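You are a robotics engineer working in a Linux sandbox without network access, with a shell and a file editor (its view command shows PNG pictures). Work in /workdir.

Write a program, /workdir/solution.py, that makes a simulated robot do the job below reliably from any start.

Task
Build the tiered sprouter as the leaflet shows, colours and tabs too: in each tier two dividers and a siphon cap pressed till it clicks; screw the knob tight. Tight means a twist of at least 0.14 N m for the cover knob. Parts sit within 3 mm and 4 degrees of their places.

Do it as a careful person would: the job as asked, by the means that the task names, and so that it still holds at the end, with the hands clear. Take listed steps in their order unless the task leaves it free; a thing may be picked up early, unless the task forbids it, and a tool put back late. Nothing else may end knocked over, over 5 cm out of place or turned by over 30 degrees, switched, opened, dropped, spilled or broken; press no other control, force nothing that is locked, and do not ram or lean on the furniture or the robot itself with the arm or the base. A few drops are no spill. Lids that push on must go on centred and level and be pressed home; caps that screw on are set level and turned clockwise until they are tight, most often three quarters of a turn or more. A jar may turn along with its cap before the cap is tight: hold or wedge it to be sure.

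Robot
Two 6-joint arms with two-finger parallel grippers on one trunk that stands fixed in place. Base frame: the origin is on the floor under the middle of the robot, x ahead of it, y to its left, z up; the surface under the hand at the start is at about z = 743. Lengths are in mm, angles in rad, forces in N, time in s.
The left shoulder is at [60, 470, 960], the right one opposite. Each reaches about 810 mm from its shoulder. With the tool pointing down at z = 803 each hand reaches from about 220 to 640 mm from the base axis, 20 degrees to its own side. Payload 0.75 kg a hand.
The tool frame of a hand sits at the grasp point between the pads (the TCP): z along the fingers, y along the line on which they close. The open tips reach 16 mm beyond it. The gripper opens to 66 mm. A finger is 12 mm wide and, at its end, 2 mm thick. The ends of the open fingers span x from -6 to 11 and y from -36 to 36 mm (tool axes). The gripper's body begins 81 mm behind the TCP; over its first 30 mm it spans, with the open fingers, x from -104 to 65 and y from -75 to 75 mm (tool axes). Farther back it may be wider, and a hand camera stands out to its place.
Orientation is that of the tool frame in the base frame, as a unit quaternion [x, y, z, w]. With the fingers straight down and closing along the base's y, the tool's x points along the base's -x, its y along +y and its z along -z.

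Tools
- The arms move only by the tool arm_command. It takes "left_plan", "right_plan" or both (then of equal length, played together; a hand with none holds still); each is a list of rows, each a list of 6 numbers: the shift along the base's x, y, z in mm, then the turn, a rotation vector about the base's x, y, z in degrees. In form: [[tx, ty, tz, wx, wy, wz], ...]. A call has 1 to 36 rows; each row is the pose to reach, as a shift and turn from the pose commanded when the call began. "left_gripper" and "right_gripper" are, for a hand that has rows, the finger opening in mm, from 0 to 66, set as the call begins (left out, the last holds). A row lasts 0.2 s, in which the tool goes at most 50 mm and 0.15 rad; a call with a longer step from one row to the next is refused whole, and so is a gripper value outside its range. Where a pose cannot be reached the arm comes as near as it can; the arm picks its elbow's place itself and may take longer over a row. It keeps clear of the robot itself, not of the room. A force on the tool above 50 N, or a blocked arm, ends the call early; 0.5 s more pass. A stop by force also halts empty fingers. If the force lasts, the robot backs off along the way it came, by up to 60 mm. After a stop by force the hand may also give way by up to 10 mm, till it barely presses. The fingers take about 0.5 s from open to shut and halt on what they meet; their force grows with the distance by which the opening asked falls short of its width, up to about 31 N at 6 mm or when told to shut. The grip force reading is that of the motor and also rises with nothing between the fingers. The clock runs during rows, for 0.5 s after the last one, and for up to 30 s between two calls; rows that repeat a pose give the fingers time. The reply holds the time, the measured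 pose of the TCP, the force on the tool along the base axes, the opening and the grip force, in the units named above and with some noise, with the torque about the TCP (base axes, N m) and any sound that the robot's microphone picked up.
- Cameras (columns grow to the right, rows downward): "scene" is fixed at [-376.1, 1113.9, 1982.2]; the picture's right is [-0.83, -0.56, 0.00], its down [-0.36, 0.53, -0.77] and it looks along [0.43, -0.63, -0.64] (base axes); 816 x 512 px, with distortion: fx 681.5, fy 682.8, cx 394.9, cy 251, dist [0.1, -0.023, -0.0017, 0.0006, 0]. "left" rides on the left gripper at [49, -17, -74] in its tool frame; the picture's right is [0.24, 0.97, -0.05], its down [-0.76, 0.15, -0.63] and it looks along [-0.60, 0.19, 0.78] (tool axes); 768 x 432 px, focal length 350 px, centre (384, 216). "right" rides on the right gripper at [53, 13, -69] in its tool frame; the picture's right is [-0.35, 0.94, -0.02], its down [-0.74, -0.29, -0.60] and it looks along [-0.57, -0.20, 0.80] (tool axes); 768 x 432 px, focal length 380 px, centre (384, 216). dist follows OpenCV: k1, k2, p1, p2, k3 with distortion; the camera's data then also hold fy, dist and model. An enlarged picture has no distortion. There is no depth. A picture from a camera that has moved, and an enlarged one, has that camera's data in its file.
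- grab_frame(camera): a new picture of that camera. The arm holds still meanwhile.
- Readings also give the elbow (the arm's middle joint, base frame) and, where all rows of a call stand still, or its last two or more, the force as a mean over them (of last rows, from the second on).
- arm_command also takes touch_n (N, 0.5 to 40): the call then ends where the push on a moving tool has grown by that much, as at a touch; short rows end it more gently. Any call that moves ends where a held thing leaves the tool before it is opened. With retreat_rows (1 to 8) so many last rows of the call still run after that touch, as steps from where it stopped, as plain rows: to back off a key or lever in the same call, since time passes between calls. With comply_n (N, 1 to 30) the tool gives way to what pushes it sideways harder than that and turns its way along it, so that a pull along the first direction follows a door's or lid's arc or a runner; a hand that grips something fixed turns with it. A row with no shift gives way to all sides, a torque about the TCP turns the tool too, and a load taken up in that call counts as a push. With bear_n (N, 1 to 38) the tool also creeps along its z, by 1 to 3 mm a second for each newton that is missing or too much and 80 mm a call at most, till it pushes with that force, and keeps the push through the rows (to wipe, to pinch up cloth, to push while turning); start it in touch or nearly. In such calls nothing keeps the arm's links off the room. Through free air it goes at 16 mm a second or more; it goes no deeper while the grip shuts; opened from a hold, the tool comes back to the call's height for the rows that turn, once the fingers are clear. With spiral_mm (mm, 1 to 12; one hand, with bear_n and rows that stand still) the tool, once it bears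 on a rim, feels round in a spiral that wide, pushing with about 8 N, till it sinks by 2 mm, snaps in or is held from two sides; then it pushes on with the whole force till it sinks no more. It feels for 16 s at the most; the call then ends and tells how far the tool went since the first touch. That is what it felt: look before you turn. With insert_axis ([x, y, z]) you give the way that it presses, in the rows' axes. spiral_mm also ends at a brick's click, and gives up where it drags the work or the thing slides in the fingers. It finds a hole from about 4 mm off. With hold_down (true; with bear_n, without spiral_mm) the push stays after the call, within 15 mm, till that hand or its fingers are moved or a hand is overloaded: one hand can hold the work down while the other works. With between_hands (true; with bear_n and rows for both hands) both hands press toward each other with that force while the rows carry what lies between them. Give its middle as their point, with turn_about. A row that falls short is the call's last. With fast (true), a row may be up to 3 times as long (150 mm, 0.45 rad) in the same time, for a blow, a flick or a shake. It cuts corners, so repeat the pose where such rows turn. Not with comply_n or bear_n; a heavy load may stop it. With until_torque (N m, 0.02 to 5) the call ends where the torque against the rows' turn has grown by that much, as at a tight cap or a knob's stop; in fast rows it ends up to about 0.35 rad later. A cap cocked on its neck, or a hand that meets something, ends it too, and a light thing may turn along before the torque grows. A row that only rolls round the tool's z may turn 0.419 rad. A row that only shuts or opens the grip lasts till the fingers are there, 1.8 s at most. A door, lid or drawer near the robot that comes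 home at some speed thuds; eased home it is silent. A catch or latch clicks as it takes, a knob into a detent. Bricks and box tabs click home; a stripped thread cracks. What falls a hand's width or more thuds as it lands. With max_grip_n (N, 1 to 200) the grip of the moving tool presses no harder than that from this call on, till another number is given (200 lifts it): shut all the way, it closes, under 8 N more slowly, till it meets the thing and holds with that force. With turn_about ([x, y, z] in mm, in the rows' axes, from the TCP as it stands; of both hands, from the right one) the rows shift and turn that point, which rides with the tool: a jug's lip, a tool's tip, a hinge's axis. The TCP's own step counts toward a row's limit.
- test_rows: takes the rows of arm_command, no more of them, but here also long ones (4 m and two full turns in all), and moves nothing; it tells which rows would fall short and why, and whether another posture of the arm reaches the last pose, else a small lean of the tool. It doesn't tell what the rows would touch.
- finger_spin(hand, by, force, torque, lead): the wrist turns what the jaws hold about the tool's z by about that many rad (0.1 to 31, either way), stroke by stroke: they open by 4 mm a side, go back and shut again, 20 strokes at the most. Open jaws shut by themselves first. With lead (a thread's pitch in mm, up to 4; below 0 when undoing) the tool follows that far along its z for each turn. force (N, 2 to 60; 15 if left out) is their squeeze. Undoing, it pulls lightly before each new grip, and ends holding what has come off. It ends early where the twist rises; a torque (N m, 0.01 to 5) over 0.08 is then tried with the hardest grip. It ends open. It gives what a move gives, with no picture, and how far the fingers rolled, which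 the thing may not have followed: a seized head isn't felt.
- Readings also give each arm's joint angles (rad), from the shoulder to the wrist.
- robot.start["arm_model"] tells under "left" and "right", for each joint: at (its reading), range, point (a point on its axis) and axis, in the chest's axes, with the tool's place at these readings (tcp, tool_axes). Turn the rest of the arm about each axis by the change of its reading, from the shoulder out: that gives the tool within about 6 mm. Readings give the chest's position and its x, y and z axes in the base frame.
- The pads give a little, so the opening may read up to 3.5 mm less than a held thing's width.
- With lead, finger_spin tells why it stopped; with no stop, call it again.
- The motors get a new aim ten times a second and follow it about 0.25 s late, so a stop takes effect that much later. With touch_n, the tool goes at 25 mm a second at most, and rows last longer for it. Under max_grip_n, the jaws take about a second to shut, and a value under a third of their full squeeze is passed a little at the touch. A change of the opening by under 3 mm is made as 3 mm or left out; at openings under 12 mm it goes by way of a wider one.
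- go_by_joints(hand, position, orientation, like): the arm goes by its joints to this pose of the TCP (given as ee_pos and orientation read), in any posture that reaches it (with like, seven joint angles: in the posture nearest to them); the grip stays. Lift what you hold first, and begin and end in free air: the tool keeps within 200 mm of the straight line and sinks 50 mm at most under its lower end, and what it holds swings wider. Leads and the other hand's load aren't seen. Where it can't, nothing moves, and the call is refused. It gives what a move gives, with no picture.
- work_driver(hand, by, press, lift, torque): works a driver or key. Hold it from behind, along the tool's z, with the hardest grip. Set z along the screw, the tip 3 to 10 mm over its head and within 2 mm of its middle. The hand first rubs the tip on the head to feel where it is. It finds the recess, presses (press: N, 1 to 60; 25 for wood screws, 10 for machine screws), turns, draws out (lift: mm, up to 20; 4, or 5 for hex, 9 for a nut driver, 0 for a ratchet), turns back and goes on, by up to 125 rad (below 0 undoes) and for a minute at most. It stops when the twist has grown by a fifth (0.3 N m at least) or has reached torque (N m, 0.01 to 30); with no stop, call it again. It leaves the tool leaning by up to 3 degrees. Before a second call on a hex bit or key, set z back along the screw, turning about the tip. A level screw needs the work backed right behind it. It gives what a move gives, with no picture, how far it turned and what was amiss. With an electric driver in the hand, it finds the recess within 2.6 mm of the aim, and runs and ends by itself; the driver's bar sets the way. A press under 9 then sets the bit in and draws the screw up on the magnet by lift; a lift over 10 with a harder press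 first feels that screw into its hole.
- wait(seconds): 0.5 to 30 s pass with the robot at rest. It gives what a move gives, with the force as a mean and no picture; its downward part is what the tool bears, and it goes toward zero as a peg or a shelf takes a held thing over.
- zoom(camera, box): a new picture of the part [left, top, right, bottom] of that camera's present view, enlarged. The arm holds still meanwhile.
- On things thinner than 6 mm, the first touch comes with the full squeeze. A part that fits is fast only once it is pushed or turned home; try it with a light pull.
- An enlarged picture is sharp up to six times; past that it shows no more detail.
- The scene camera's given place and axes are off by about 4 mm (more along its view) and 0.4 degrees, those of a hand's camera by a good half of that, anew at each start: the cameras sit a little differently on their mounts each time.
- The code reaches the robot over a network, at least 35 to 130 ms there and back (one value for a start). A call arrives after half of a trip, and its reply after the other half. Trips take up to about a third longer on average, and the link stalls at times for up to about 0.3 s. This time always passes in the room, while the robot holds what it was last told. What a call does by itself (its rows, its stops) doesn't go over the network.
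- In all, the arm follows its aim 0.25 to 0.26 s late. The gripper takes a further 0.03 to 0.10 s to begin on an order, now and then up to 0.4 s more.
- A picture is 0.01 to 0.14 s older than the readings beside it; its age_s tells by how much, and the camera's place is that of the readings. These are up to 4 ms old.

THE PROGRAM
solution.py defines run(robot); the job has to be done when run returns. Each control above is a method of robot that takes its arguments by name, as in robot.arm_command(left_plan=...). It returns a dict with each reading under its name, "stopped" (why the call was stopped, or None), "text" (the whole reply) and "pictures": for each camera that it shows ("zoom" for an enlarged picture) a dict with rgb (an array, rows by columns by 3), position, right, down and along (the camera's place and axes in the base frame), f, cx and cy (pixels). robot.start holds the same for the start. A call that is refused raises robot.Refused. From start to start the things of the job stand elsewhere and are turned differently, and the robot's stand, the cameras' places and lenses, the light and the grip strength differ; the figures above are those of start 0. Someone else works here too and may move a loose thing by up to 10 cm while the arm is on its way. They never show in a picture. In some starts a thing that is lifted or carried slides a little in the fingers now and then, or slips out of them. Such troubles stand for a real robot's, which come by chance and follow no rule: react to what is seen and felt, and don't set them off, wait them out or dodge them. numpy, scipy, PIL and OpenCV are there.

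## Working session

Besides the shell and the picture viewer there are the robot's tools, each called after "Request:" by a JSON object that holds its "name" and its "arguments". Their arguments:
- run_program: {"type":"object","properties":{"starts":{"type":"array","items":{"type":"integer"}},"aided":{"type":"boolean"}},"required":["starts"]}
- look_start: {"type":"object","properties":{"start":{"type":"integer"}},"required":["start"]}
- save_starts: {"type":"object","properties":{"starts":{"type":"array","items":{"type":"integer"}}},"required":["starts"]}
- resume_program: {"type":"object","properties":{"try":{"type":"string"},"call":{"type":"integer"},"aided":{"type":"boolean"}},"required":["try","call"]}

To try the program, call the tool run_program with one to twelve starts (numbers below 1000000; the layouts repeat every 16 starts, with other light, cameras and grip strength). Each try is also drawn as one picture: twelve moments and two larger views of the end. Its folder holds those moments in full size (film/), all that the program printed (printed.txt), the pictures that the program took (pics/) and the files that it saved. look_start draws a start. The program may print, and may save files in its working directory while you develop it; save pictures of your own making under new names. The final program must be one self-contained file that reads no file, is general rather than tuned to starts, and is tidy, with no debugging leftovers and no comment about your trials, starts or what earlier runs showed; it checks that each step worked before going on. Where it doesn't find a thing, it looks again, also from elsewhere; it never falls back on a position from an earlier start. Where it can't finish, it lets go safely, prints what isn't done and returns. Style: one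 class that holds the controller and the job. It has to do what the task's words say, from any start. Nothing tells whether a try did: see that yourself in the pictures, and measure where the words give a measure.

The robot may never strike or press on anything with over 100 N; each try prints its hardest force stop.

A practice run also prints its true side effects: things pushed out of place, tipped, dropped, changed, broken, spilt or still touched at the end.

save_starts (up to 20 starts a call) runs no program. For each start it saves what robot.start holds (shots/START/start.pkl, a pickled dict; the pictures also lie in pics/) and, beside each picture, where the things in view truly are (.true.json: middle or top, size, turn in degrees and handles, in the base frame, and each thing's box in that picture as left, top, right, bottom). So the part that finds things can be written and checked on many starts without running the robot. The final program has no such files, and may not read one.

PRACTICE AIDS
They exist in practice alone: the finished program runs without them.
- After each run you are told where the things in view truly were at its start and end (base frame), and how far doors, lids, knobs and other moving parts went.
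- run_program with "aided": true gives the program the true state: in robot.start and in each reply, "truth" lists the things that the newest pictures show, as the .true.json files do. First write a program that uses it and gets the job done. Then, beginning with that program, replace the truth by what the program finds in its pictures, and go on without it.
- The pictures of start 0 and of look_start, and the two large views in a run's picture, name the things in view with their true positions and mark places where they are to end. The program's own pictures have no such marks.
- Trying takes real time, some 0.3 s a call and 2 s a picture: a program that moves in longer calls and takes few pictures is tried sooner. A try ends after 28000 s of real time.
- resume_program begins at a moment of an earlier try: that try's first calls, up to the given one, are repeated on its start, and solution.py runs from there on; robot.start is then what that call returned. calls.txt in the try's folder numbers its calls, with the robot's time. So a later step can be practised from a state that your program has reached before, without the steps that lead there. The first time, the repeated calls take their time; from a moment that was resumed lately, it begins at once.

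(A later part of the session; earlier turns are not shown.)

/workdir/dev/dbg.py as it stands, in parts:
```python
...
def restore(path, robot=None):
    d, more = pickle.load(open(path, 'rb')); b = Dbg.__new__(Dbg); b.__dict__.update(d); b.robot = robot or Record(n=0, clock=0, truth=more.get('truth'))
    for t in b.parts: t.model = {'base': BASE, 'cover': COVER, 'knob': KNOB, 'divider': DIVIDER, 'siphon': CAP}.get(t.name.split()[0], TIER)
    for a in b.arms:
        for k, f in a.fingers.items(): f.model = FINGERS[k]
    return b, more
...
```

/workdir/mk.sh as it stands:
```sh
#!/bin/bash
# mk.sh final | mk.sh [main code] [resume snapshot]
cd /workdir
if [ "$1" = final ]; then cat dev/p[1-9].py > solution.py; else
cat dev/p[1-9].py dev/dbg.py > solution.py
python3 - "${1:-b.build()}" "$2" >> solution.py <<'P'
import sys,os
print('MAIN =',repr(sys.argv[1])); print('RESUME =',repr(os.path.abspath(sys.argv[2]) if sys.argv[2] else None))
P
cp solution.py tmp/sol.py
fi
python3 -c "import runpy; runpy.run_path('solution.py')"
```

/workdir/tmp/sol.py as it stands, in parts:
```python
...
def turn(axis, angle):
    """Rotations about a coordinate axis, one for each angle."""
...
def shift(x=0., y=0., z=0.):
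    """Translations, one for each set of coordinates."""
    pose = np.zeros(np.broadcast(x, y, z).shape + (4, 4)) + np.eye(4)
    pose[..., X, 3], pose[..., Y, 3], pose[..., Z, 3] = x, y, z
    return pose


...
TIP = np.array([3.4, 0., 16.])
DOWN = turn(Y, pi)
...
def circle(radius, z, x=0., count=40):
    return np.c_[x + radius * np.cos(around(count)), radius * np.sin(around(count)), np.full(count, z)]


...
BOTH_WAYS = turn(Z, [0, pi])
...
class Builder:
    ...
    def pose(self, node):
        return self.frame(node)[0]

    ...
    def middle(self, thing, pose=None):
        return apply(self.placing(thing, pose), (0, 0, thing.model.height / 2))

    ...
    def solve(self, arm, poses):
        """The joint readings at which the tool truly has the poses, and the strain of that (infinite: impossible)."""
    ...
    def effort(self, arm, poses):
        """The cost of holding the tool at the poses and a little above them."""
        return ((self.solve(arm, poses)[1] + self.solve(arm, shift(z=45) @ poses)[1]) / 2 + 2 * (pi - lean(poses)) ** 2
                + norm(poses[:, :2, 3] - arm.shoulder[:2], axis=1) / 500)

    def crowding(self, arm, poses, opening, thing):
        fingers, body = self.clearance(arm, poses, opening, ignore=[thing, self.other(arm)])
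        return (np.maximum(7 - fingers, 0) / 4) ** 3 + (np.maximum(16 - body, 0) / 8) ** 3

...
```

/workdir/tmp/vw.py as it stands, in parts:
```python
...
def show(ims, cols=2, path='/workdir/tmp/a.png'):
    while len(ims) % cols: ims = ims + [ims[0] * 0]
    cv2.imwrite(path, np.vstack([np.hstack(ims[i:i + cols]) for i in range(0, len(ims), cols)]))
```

```bash
cd /workdir/tmp && cat > fr.py <<'E'
from vw import *
import matplotlib; matplotlib.use('Agg'); import matplotlib.pyplot as plt
D=np.vstack([np.loadtxt(f) for r in sys.argv[1:] for f in glob.glob(f'/workdir/runs/{r}*/moves.txt')])
print(D.shape)
left,free,load,pace=D[:,:4].T; j0,a0,leg,tg,aim,j1=[D[:,4+6*i:10+6*i] for i in range(6)]
fig,ax=plt.subplots(4,6,figsize=(20,12))
for s in (0,1):
  m=(left==s)&(free>0)&(abs(tg-j0).max(1)<.05)
  for j in range(6):
    ax[2*s,j].plot((tg-j0)[m,j]*1e3,(j1-tg)[m,j]*1e3,'.'); ax[2*s,j].set_title(f'left={s} j{j} miss vs step'); ax[2*s,j].grid(); ax[2*s,j].set_xlim(-15,15); ax[2*s,j].set_ylim(-8,8)
    ax[2*s+1,j].scatter((j1-j0)[m,j]*1e3,(j1-aim)[m,j]*1e3,c=np.flatnonzero(m),s=8); ax[2*s+1,j].set_title('lag vs moved'); ax[2*s+1,j].grid(); ax[2*s+1,j].set_xlim(-15,15)
plt.tight_layout(); plt.savefig('a.png',dpi=80)
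E
python3 fr.py 021 022 023
```

```text
Traceback (most recent call last):
  File "/workdir/tmp/fr.py", line 2, in <module>
    import matplotlib; matplotlib.use('Agg'); import matplotlib.pyplot as plt
    ^^^^^^^^^^^^^^^^^
ModuleNotFoundError: No module named 'matplotlib'
```

View /workdir/tmp/a.png

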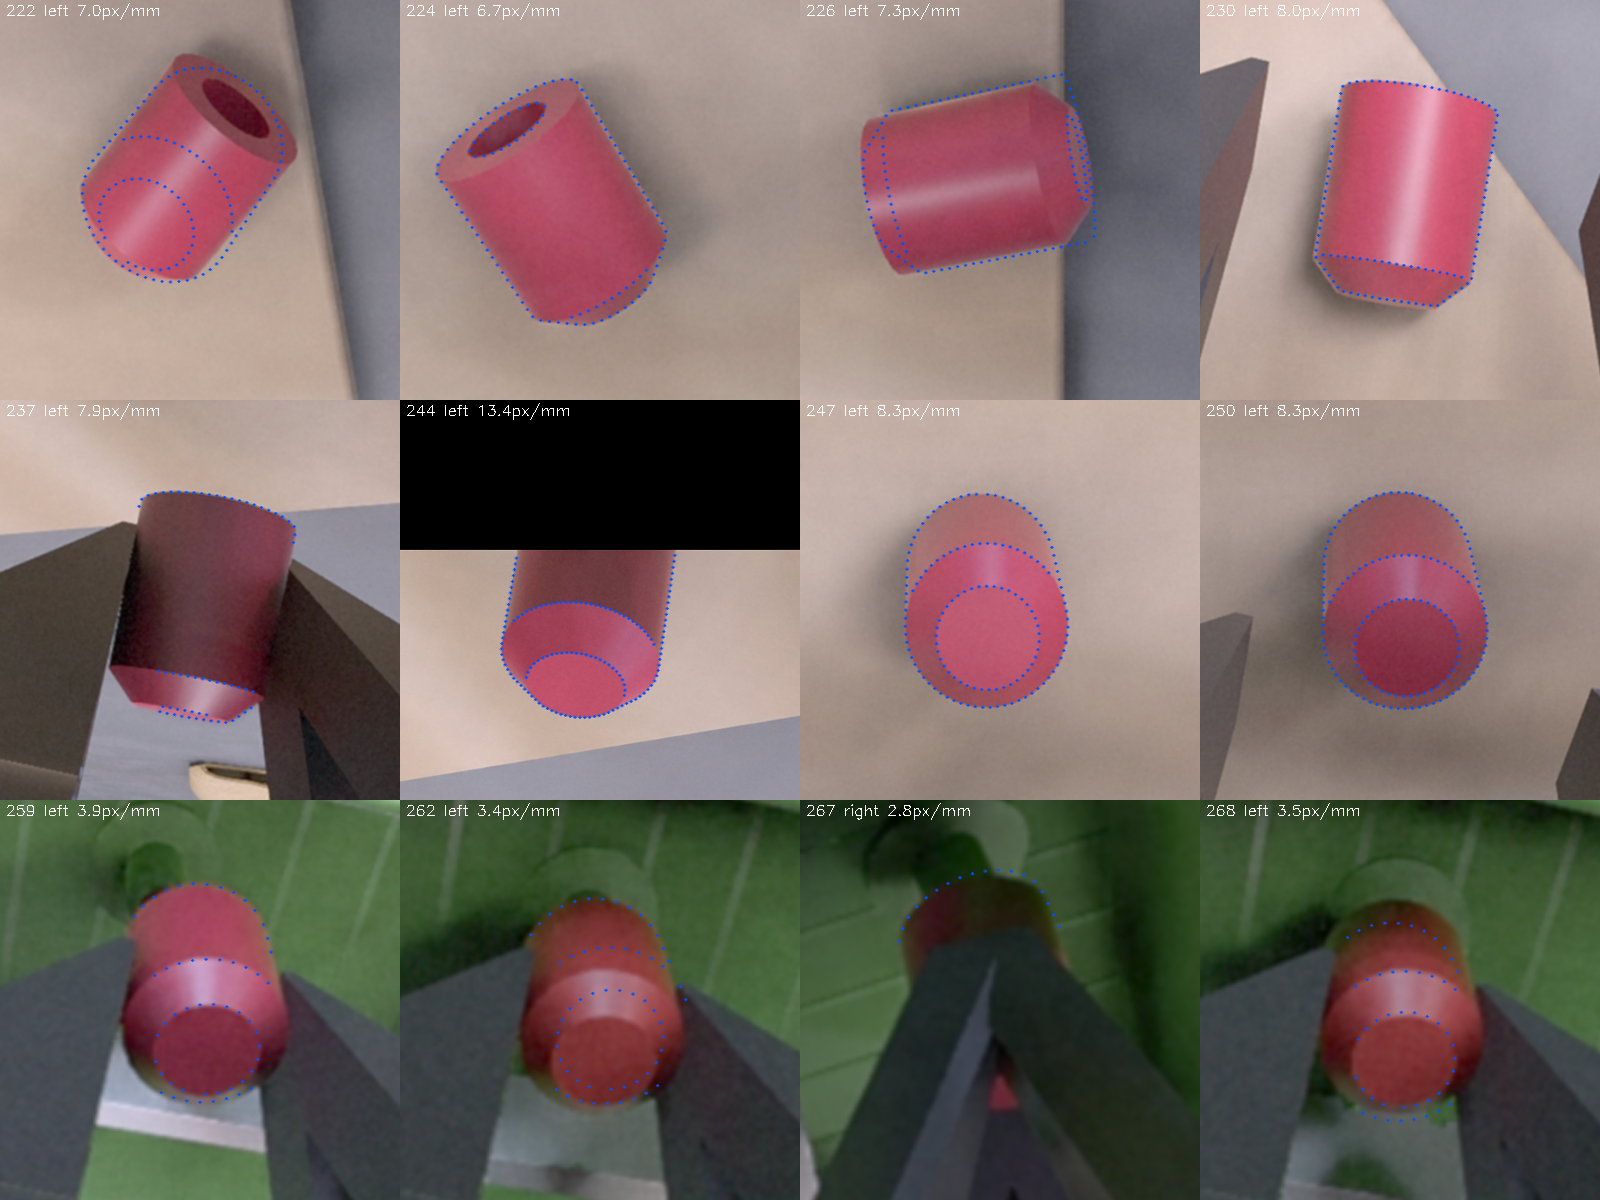

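```bash
cd /workdir/tmp && cat >> vw.py <<'E'
def scat(x, y, title='', xl=None, yl=None, c=None, w=320, h=260, step=None):
    x, y = np.asarray(x, float), np.asarray(y, float); im = np.full((h, w, 3), 255, 'u1')
    if not len(x): return im
    xl = xl or (x.min() - .1, x.max() + .1); yl = yl or (y.min() - .1, y.max() + .1)
    fx = lambda v: int((v - xl[0]) / (xl[1] - xl[0]) * (w - 1)); fy = lambda v: int((yl[1] - v) / (yl[1] - yl[0]) * (h - 1))
    def ticks(l):
        s = min([s for s in (.01, .02, .05, .1, .2, .5, 1, 2, 5, 10, 20, 50, 100, 200, 500) if (l[1] - l[0]) / s < 10]); return np.arange(np.ceil(l[0] / s), l[1] / s) * s
    for t in ticks(xl): cv2.line(im, (fx(t), 0), (fx(t), h), (220 - 80 * int(t == 0),) * 3); cv2.putText(im, f'{t:g}', (fx(t), h - 3), 0, .35, (0, 0, 0))
    for t in ticks(yl): cv2.line(im, (0, fy(t)), (w, fy(t)), (220 - 80 * int(t == 0),) * 3); cv2.putText(im, f'{t:g}', (0, fy(t)), 0, .35, (0, 0, 0))
    cols = [(200, 0, 0)] * len(x) if c is None else cv2.applyColorMap((255 * (c - np.min(c)) / (np.ptp(c) + 1e-9)).astype('u1'), cv2.COLORMAP_JET)[:, 0].tolist()
    for a, b_, k in zip(x, y, cols): cv2.circle(im, (fx(a), fy(b_)), 2, k, -1)
    cv2.putText(im, title, (30, 12), 0, .45, (0, 0, 160)); cv2.rectangle(im, (0, 0), (w - 1, h - 1), (0, 0, 0)); return im
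E
cat > fr.py <<'E'
from vw import *
D=np.vstack([np.loadtxt(f) for r in sys.argv[1:] for f in glob.glob(f'/workdir/runs/{r}*/moves.txt')])
print(D.shape)
left,free,load,pace=D[:,:4].T; j0,a0,leg,tg,aim,j1=[D[:,4+6*i:10+6*i] for i in range(6)]
ims=[]
for s in (0,1):
  m=(left==s)&(free>0)&(abs(tg-j0).max(1)<.05)
  ims+=[scat((tg-j0)[m,j]*1e3,(j1-j0)[m,j]*1e3,f'left={s} j{j} moved vs step',(-12,12),(-12,12)) for j in range(5)]
  ims+=[scat((j1-j0)[m,j]*1e3,(j1-aim)[m,j]*1e3,'lag vs moved',(-12,12),c=np.flatnonzero(m)) for j in range(5)]
show(ims,5)
E
python3 fr.py 021 022 023
```

```text
(470, 43)
```

View /workdir/tmp/a.png

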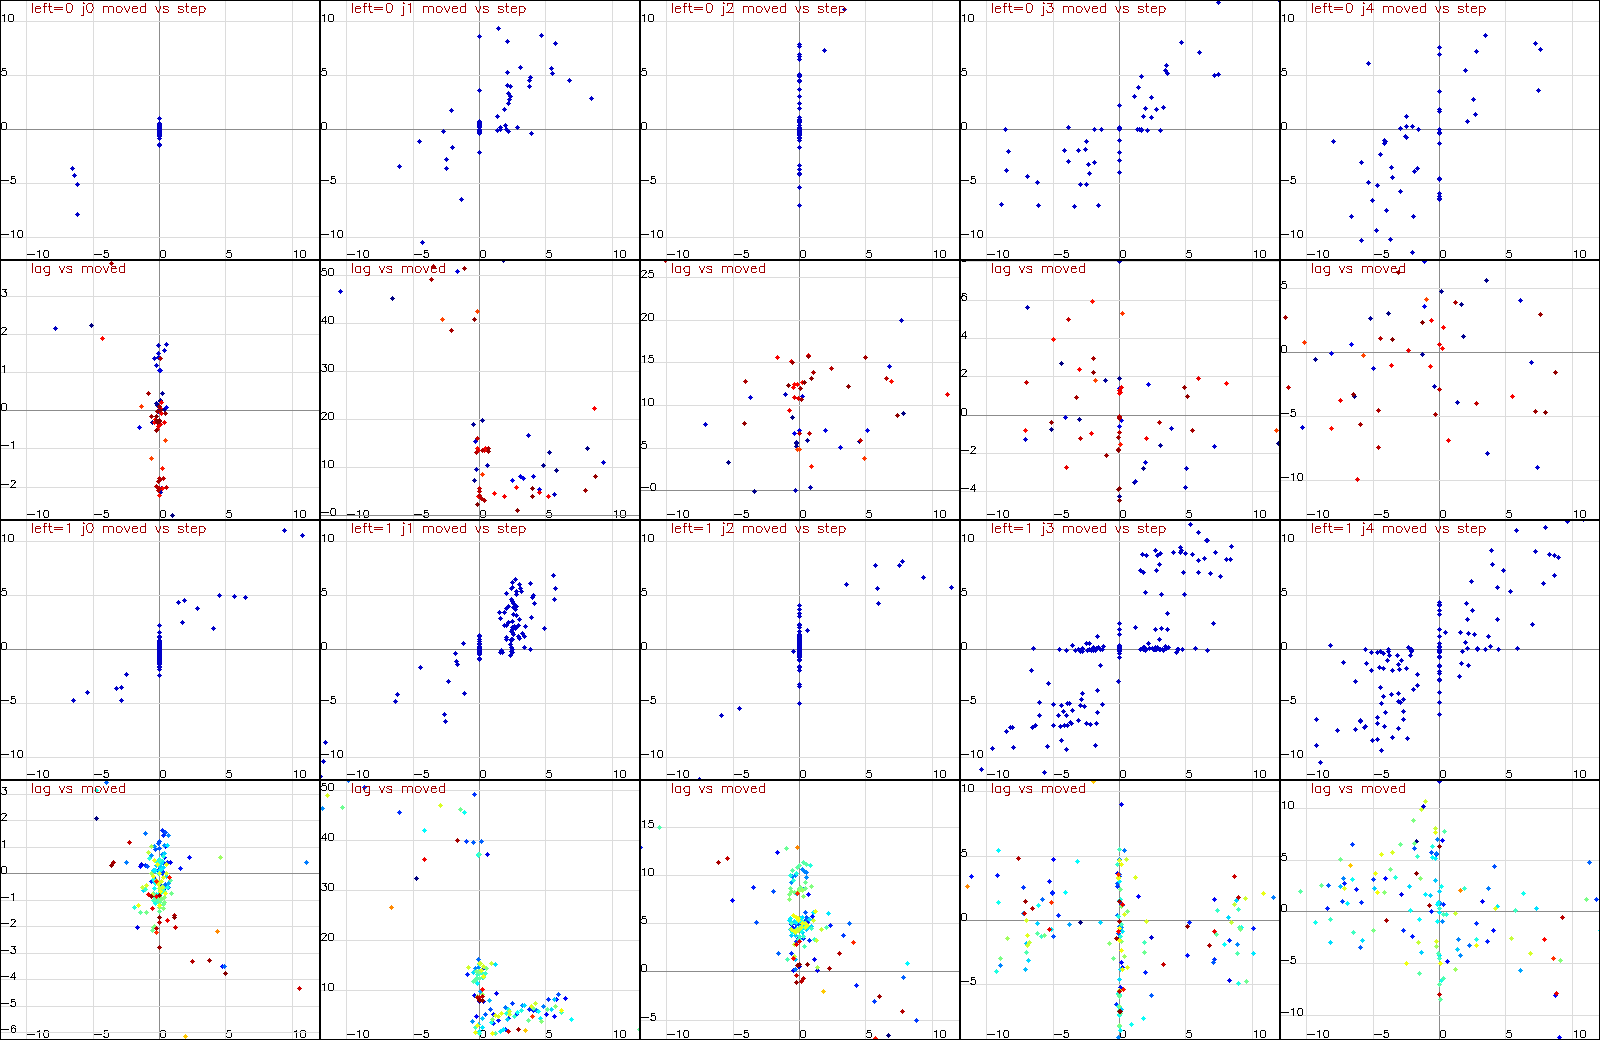

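```bash
cd /workdir && ./mk.sh "
b.begin(); arm=b.left; out=[]
b.follow(arm,[b.solve(arm,shift(330,60,900)@DOWN)[0]])
for j in (3,4,2,0,1):
    for d in [0]*3+[1]*22+[-1]*22:
        b.send(arm,[arm.aim+np.eye(6)[j]*d*1e-3]*3)
        w=np.r_[arm.force,np.array(b.reply['left_torque'])*1e3]
        out.append(np.r_[j,arm.aim,arm.joints,tool_slopes(links(arm.shoulder,arm.joints)).T@w/STIFFNESS])
np.savetxt('stairs.txt',out)
"
```

```text
(no output)
```

Request:
{"name": "run_program", "arguments": {"starts": [0], "aided": true}}

```text
start 0: the program ran to its end; ended at 284 s after 238 calls; force stops 0; side effects: none; picture: runs/024_start0/film.png
truly, at the start (base frame, mm): sprouter base middle [462.0, 69.0, 765.0], turned 125.0 degrees; green tier middle [489.0, 279.0, 772.0], turned 101.0 degrees; bed divider middle [414.0, -337.0, 764.0], turned 106.0 degrees; bed divider middle [419.0, -367.0, 764.0], turned 97.0 degrees; yellow tier middle [376.0, -219.0, 772.0], turned 115.0 degrees; bed divider middle [417.0, -414.0, 764.0], turned 99.0 degrees; bed divider middle [555.0, -330.0, 764.0], turned 99.0 degrees; orange tier middle [534.0, -190.0, 772.0], turned -73.0 degrees; bed divider middle [554.0, -377.0, 764.0], turned 105.0 degrees; bed divider middle [570.0, -402.0, 764.0], turned 101.0 degrees; sprouter cover middle [358.0, 253.0, 767.0], turned -78.0 degrees; siphon cap middle [483.0, 399.0, 760.0], turned -14.0 degrees; siphon cap middle [481.0, 463.0, 760.0], turned 129.0 degrees; siphon cap middle [340.0, 431.0, 760.0], turned -74.0 degrees; cover knob middle [285.0, 352.0, 761.0], turned -162.0 degrees; divider board middle [467.0, -269.0, 753.0], turned -81.0 degrees
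truly, at the end (base frame, mm): sprouter base middle [462.0, 69.0, 765.0], turned 125.0 degrees; green tier middle [489.0, 279.0, 772.0], turned 101.0 degrees; bed divider middle [414.0, -337.0, 764.0], turned 106.0 degrees; bed divider middle [419.0, -367.0, 764.0], turned 97.0 degrees; yellow tier middle [376.0, -219.0, 772.0], turned 115.0 degrees; bed divider middle [417.0, -414.0, 764.0], turned 99.0 degrees; bed divider middle [555.0, -330.0, 764.0], turned 99.0 degrees; orange tier middle [534.0, -190.0, 772.0], turned -73.0 degrees; bed divider middle [554.0, -377.0, 764.0], turned 105.0 degrees; bed divider middle [570.0, -402.0, 764.0], turned 101.0 degrees; sprouter cover middle [358.0, 253.0, 767.0], turned -78.0 degrees; siphon cap middle [483.0, 399.0, 760.0], turned -14.0 degrees; siphon cap middle [481.0, 463.0, 760.0], turned 129.0 degrees; siphon cap middle [340.0, 431.0, 760.0], turned -74.0 degrees; cover knob middle [285.0, 352.0, 761.0], turned -162.0 degrees; divider board middle [467.0, -269.0, 753.0], turned -81.0 degrees
```

```bash
cd /workdir/tmp && cat > st.py <<'E'
from vw import *
D=np.loadtxt(glob.glob(f'/workdir/runs/{sys.argv[1]}*/stairs.txt')[0]); ims=[]
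for k in range(5):
  for j in (3,4,2,0,1):
    d=D[D[:,0]==j]; n=len(d); a=(d[:,1+k]-d[0,1+k])*1e3; q=(d[:,7+k]-d[0,1+k])*1e3; e=q-d[:,13+k]*1e3
    ims.append(scat(np.tile(np.arange(n),3),np.r_[a,e,q],f'drive {j} see {k}',c=np.repeat([0,1,2],n),h=220))
show(ims,5)
E
python3 st.py 024
```

```text
(no output)
```

View /workdir/tmp/a.png

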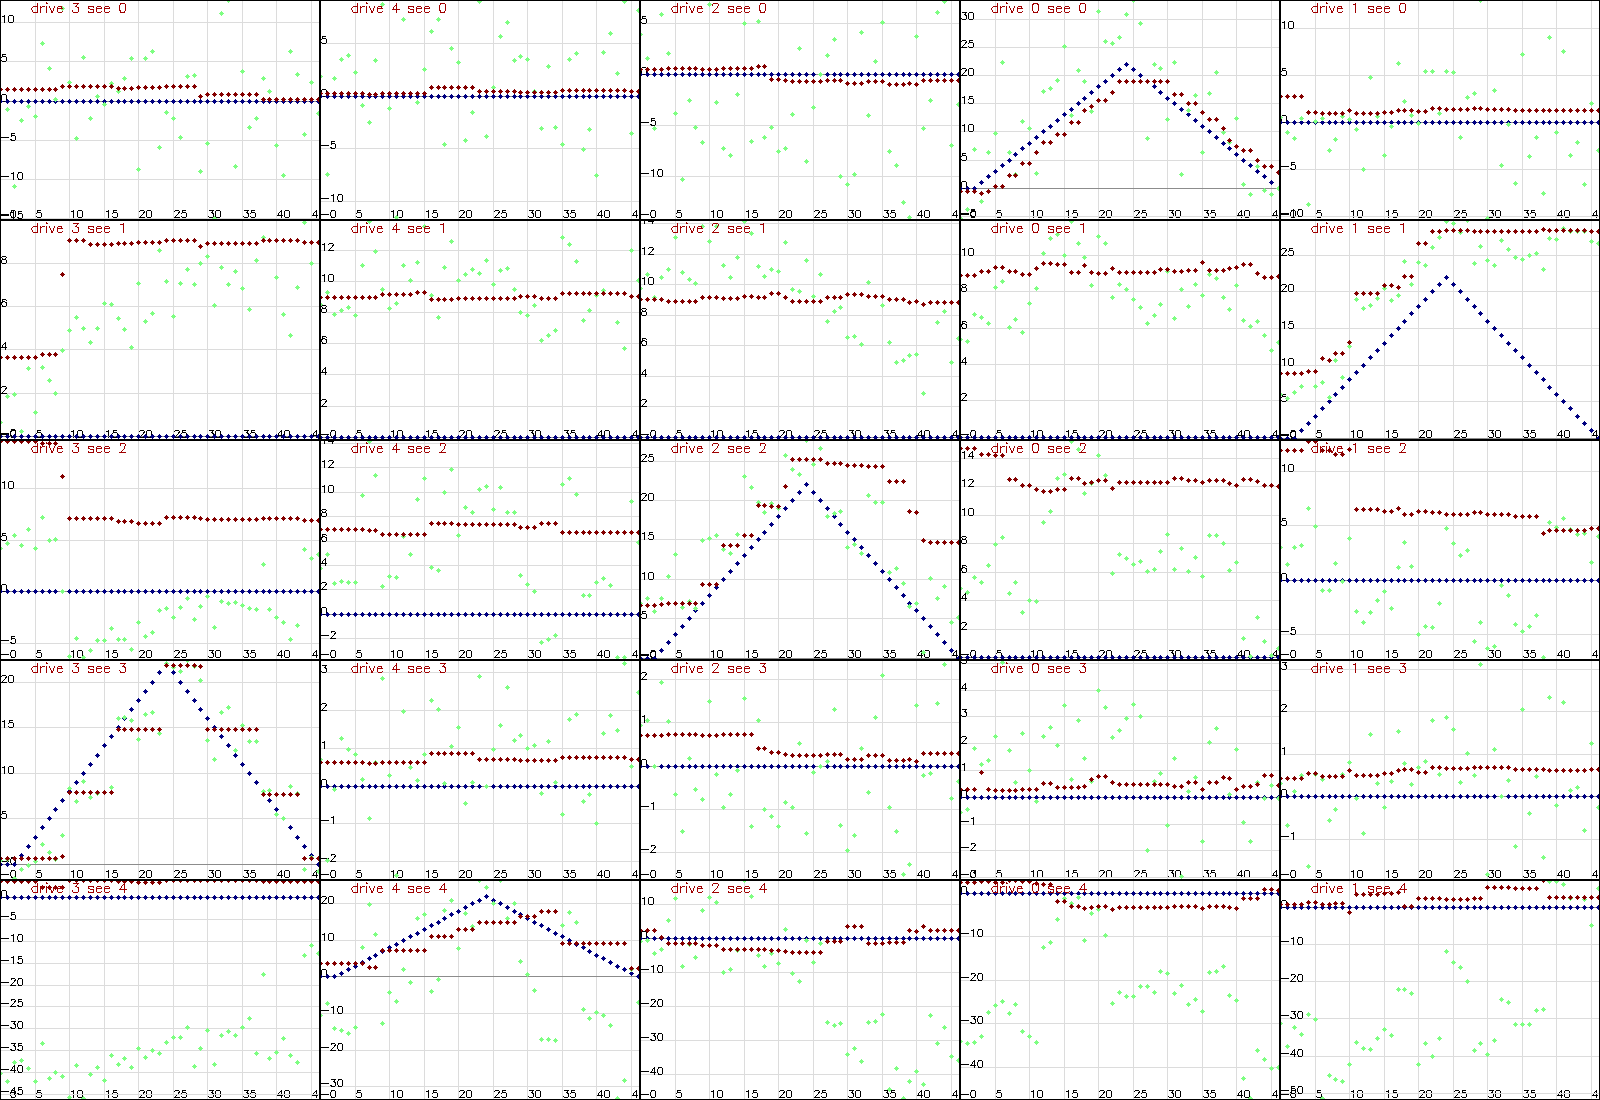

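```bash
cd /workdir && ./mk.sh "
b.begin(); arm=b.left; out=[]
b.follow(arm,[b.solve(arm,shift(330,60,900)@DOWN)[0]])
E=np.eye(6)*1e-3
b.send(arm,[arm.aim-8*E[1]]*2)
for j in (3,4,2,0,1):
    for d in [0]*3+[1]*22+[-1]*22:
        a=arm.aim+E[j]*d
        b.send(arm,[a-14*E[1],a,a])
        w=np.r_[arm.force,np.array(b.reply['left_torque'])*1e3]
        out.append(np.r_[j,arm.aim,arm.joints,tool_slopes(links(arm.shoulder,arm.joints)).T@w/STIFFNESS*0])
np.savetxt('stairs.txt',out)
"
```

```text
(no output)
```

Request:
{"name": "run_program", "arguments": {"starts": [0], "aided": true}}

```text
start 0: the program ran to its end; ended at 286 s after 239 calls; force stops 0; side effects: none; picture: runs/025_start0/film.png
truly, at the start (base frame, mm): sprouter base middle [462.0, 69.0, 765.0], turned 125.0 degrees; green tier middle [489.0, 279.0, 772.0], turned 101.0 degrees; bed divider middle [414.0, -337.0, 764.0], turned 106.0 degrees; bed divider middle [419.0, -367.0, 764.0], turned 97.0 degrees; yellow tier middle [376.0, -219.0, 772.0], turned 115.0 degrees; bed divider middle [417.0, -414.0, 764.0], turned 99.0 degrees; bed divider middle [555.0, -330.0, 764.0], turned 99.0 degrees; orange tier middle [534.0, -190.0, 772.0], turned -73.0 degrees; bed divider middle [554.0, -377.0, 764.0], turned 105.0 degrees; bed divider middle [570.0, -402.0, 764.0], turned 101.0 degrees; sprouter cover middle [358.0, 253.0, 767.0], turned -78.0 degrees; siphon cap middle [483.0, 399.0, 760.0], turned -14.0 degrees; siphon cap middle [481.0, 463.0, 760.0], turned 129.0 degrees; siphon cap middle [340.0, 431.0, 760.0], turned -74.0 degrees; cover knob middle [285.0, 352.0, 761.0], turned -162.0 degrees; divider board middle [467.0, -269.0, 753.0], turned -81.0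 degrees
truly, at the end (base frame, mm): sprouter base middle [462.0, 69.0, 765.0], turned 125.0 degrees; green tier middle [489.0, 279.0, 772.0], turned 101.0 degrees; bed divider middle [414.0, -337.0, 764.0], turned 106.0 degrees; bed divider middle [419.0, -367.0, 764.0], turned 97.0 degrees; yellow tier middle [376.0, -219.0, 772.0], turned 115.0 degrees; bed divider middle [417.0, -414.0, 764.0], turned 99.0 degrees; bed divider middle [555.0, -330.0, 764.0], turned 99.0 degrees; orange tier middle [534.0, -190.0, 772.0], turned -73.0 degrees; bed divider middle [554.0, -377.0, 764.0], turned 105.0 degrees; bed divider middle [570.0, -402.0, 764.0], turned 101.0 degrees; sprouter cover middle [358.0, 253.0, 767.0], turned -78.0 degrees; siphon cap middle [483.0, 399.0, 760.0], turned -14.0 degrees; siphon cap middle [481.0, 463.0, 760.0], turned 129.0 degrees; siphon cap middle [340.0, 431.0, 760.0], turned -74.0 degrees; cover knob middle [285.0, 352.0, 761.0], turned -162.0 degrees; divider board middle [467.0, -269.0, 753.0], turned -81.0 degrees
```

```bash
cd /workdir/tmp && python3 st.py 025
```

```text
(no output)
```

View /workdir/tmp/a.png

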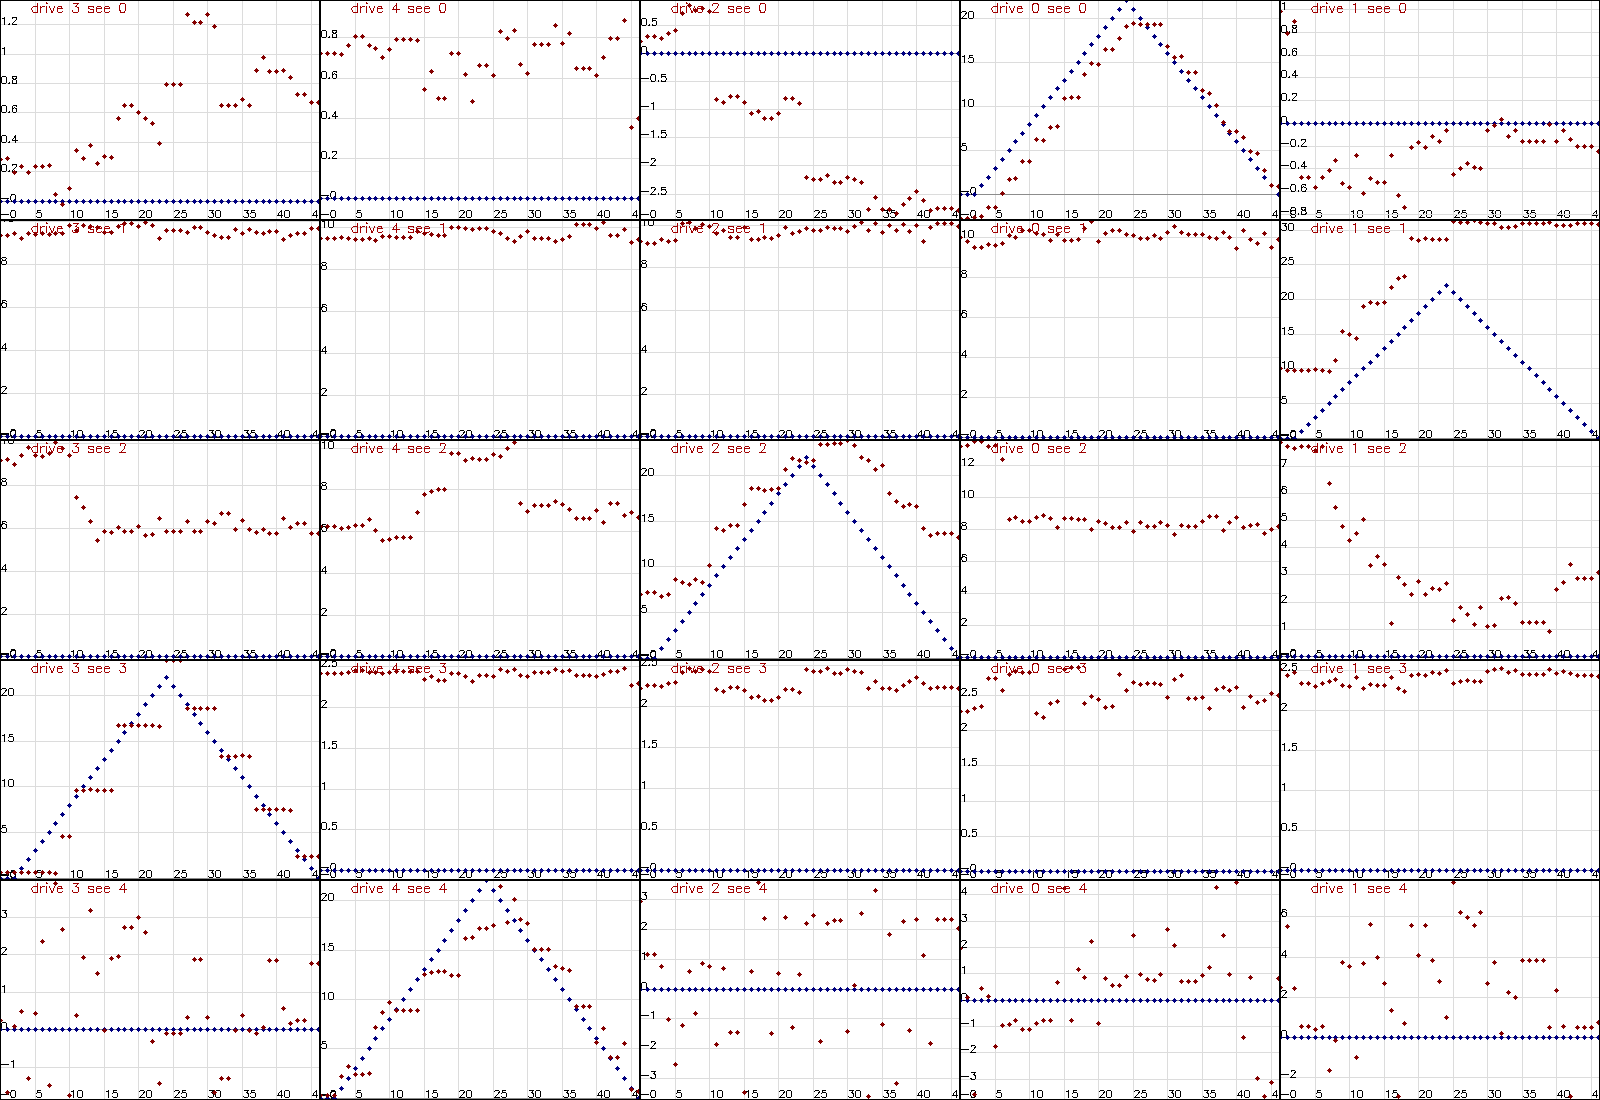

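```bash
cd /workdir/tmp && cat > t3.py <<'E'
from vw import *
b,_=restore('/workdir/runs/023_start0/snap/end_0593.pkl'); t=b.caps[1]; arm=b.left
np.set_printoptions(precision=2)
print(b.pose(t))
for h in range(0,360,30):
    P=shift(*b.middle(t))@turn(Z,radians(h))@turn(Y,.72)@BOTH_WAYS@DOWN@shift(*-TIP)@shift(z=4)
    j,s=b.solve(arm,P); print(h,b.effort(arm,P),b.crowding(arm,P,30,t),j[:,3:].ravel())
E
python3 t3.py
```

```text
[[  0.    -0.01  -1.   401.05]
 [  0.     1.    -0.01 415.98]
 [  1.    -0.     0.   761.67]
 [  0.     0.     0.     1.  ]]
0 [1.73  inf] [50.08  0.04] [-0.08  1.57 -0.05 -0.08  1.56  3.09]
30 [1.73 2.14] [68.48  0.  ] [-0.32  1.46 -0.29 -0.33  1.45  2.84]
60 [1.72 1.85] [0. 0.] [-0.58  1.24 -0.48 -0.58  1.23  2.66]
90 [1.71 1.83] [0. 0.] [-0.92  0.97 -0.55 -0.91  0.96  2.57]
120 [1.71 1.83] [0. 0.] [-1.48  0.72 -0.43 -1.47  0.71  2.67]
150 [inf inf] [0. 0.] [-2.42  0.64 -0.11 -2.4   0.59  2.98]
180 [inf inf] [0. 0.] [ 2.82  0.64  0.09  2.81  0.59 -3.03]
210 [inf inf] [0.93 0.12] [ 1.8   0.66  0.38  1.78  0.64 -2.71]
240 [1.71 1.82] [0.99 0.  ] [ 1.09  0.87  0.6   1.08  0.86 -2.51]
270 [1.72 1.83] [20.07  0.  ] [ 0.68  1.14  0.59  0.68  1.13 -2.54]
300 [1.73 1.86] [0. 0.] [ 0.41  1.39  0.45  0.41  1.37 -2.69]
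330 [1.73 2.6 ] [0. 0.] [ 0.16  1.55  0.22  0.16  1.53 -2.92]
```

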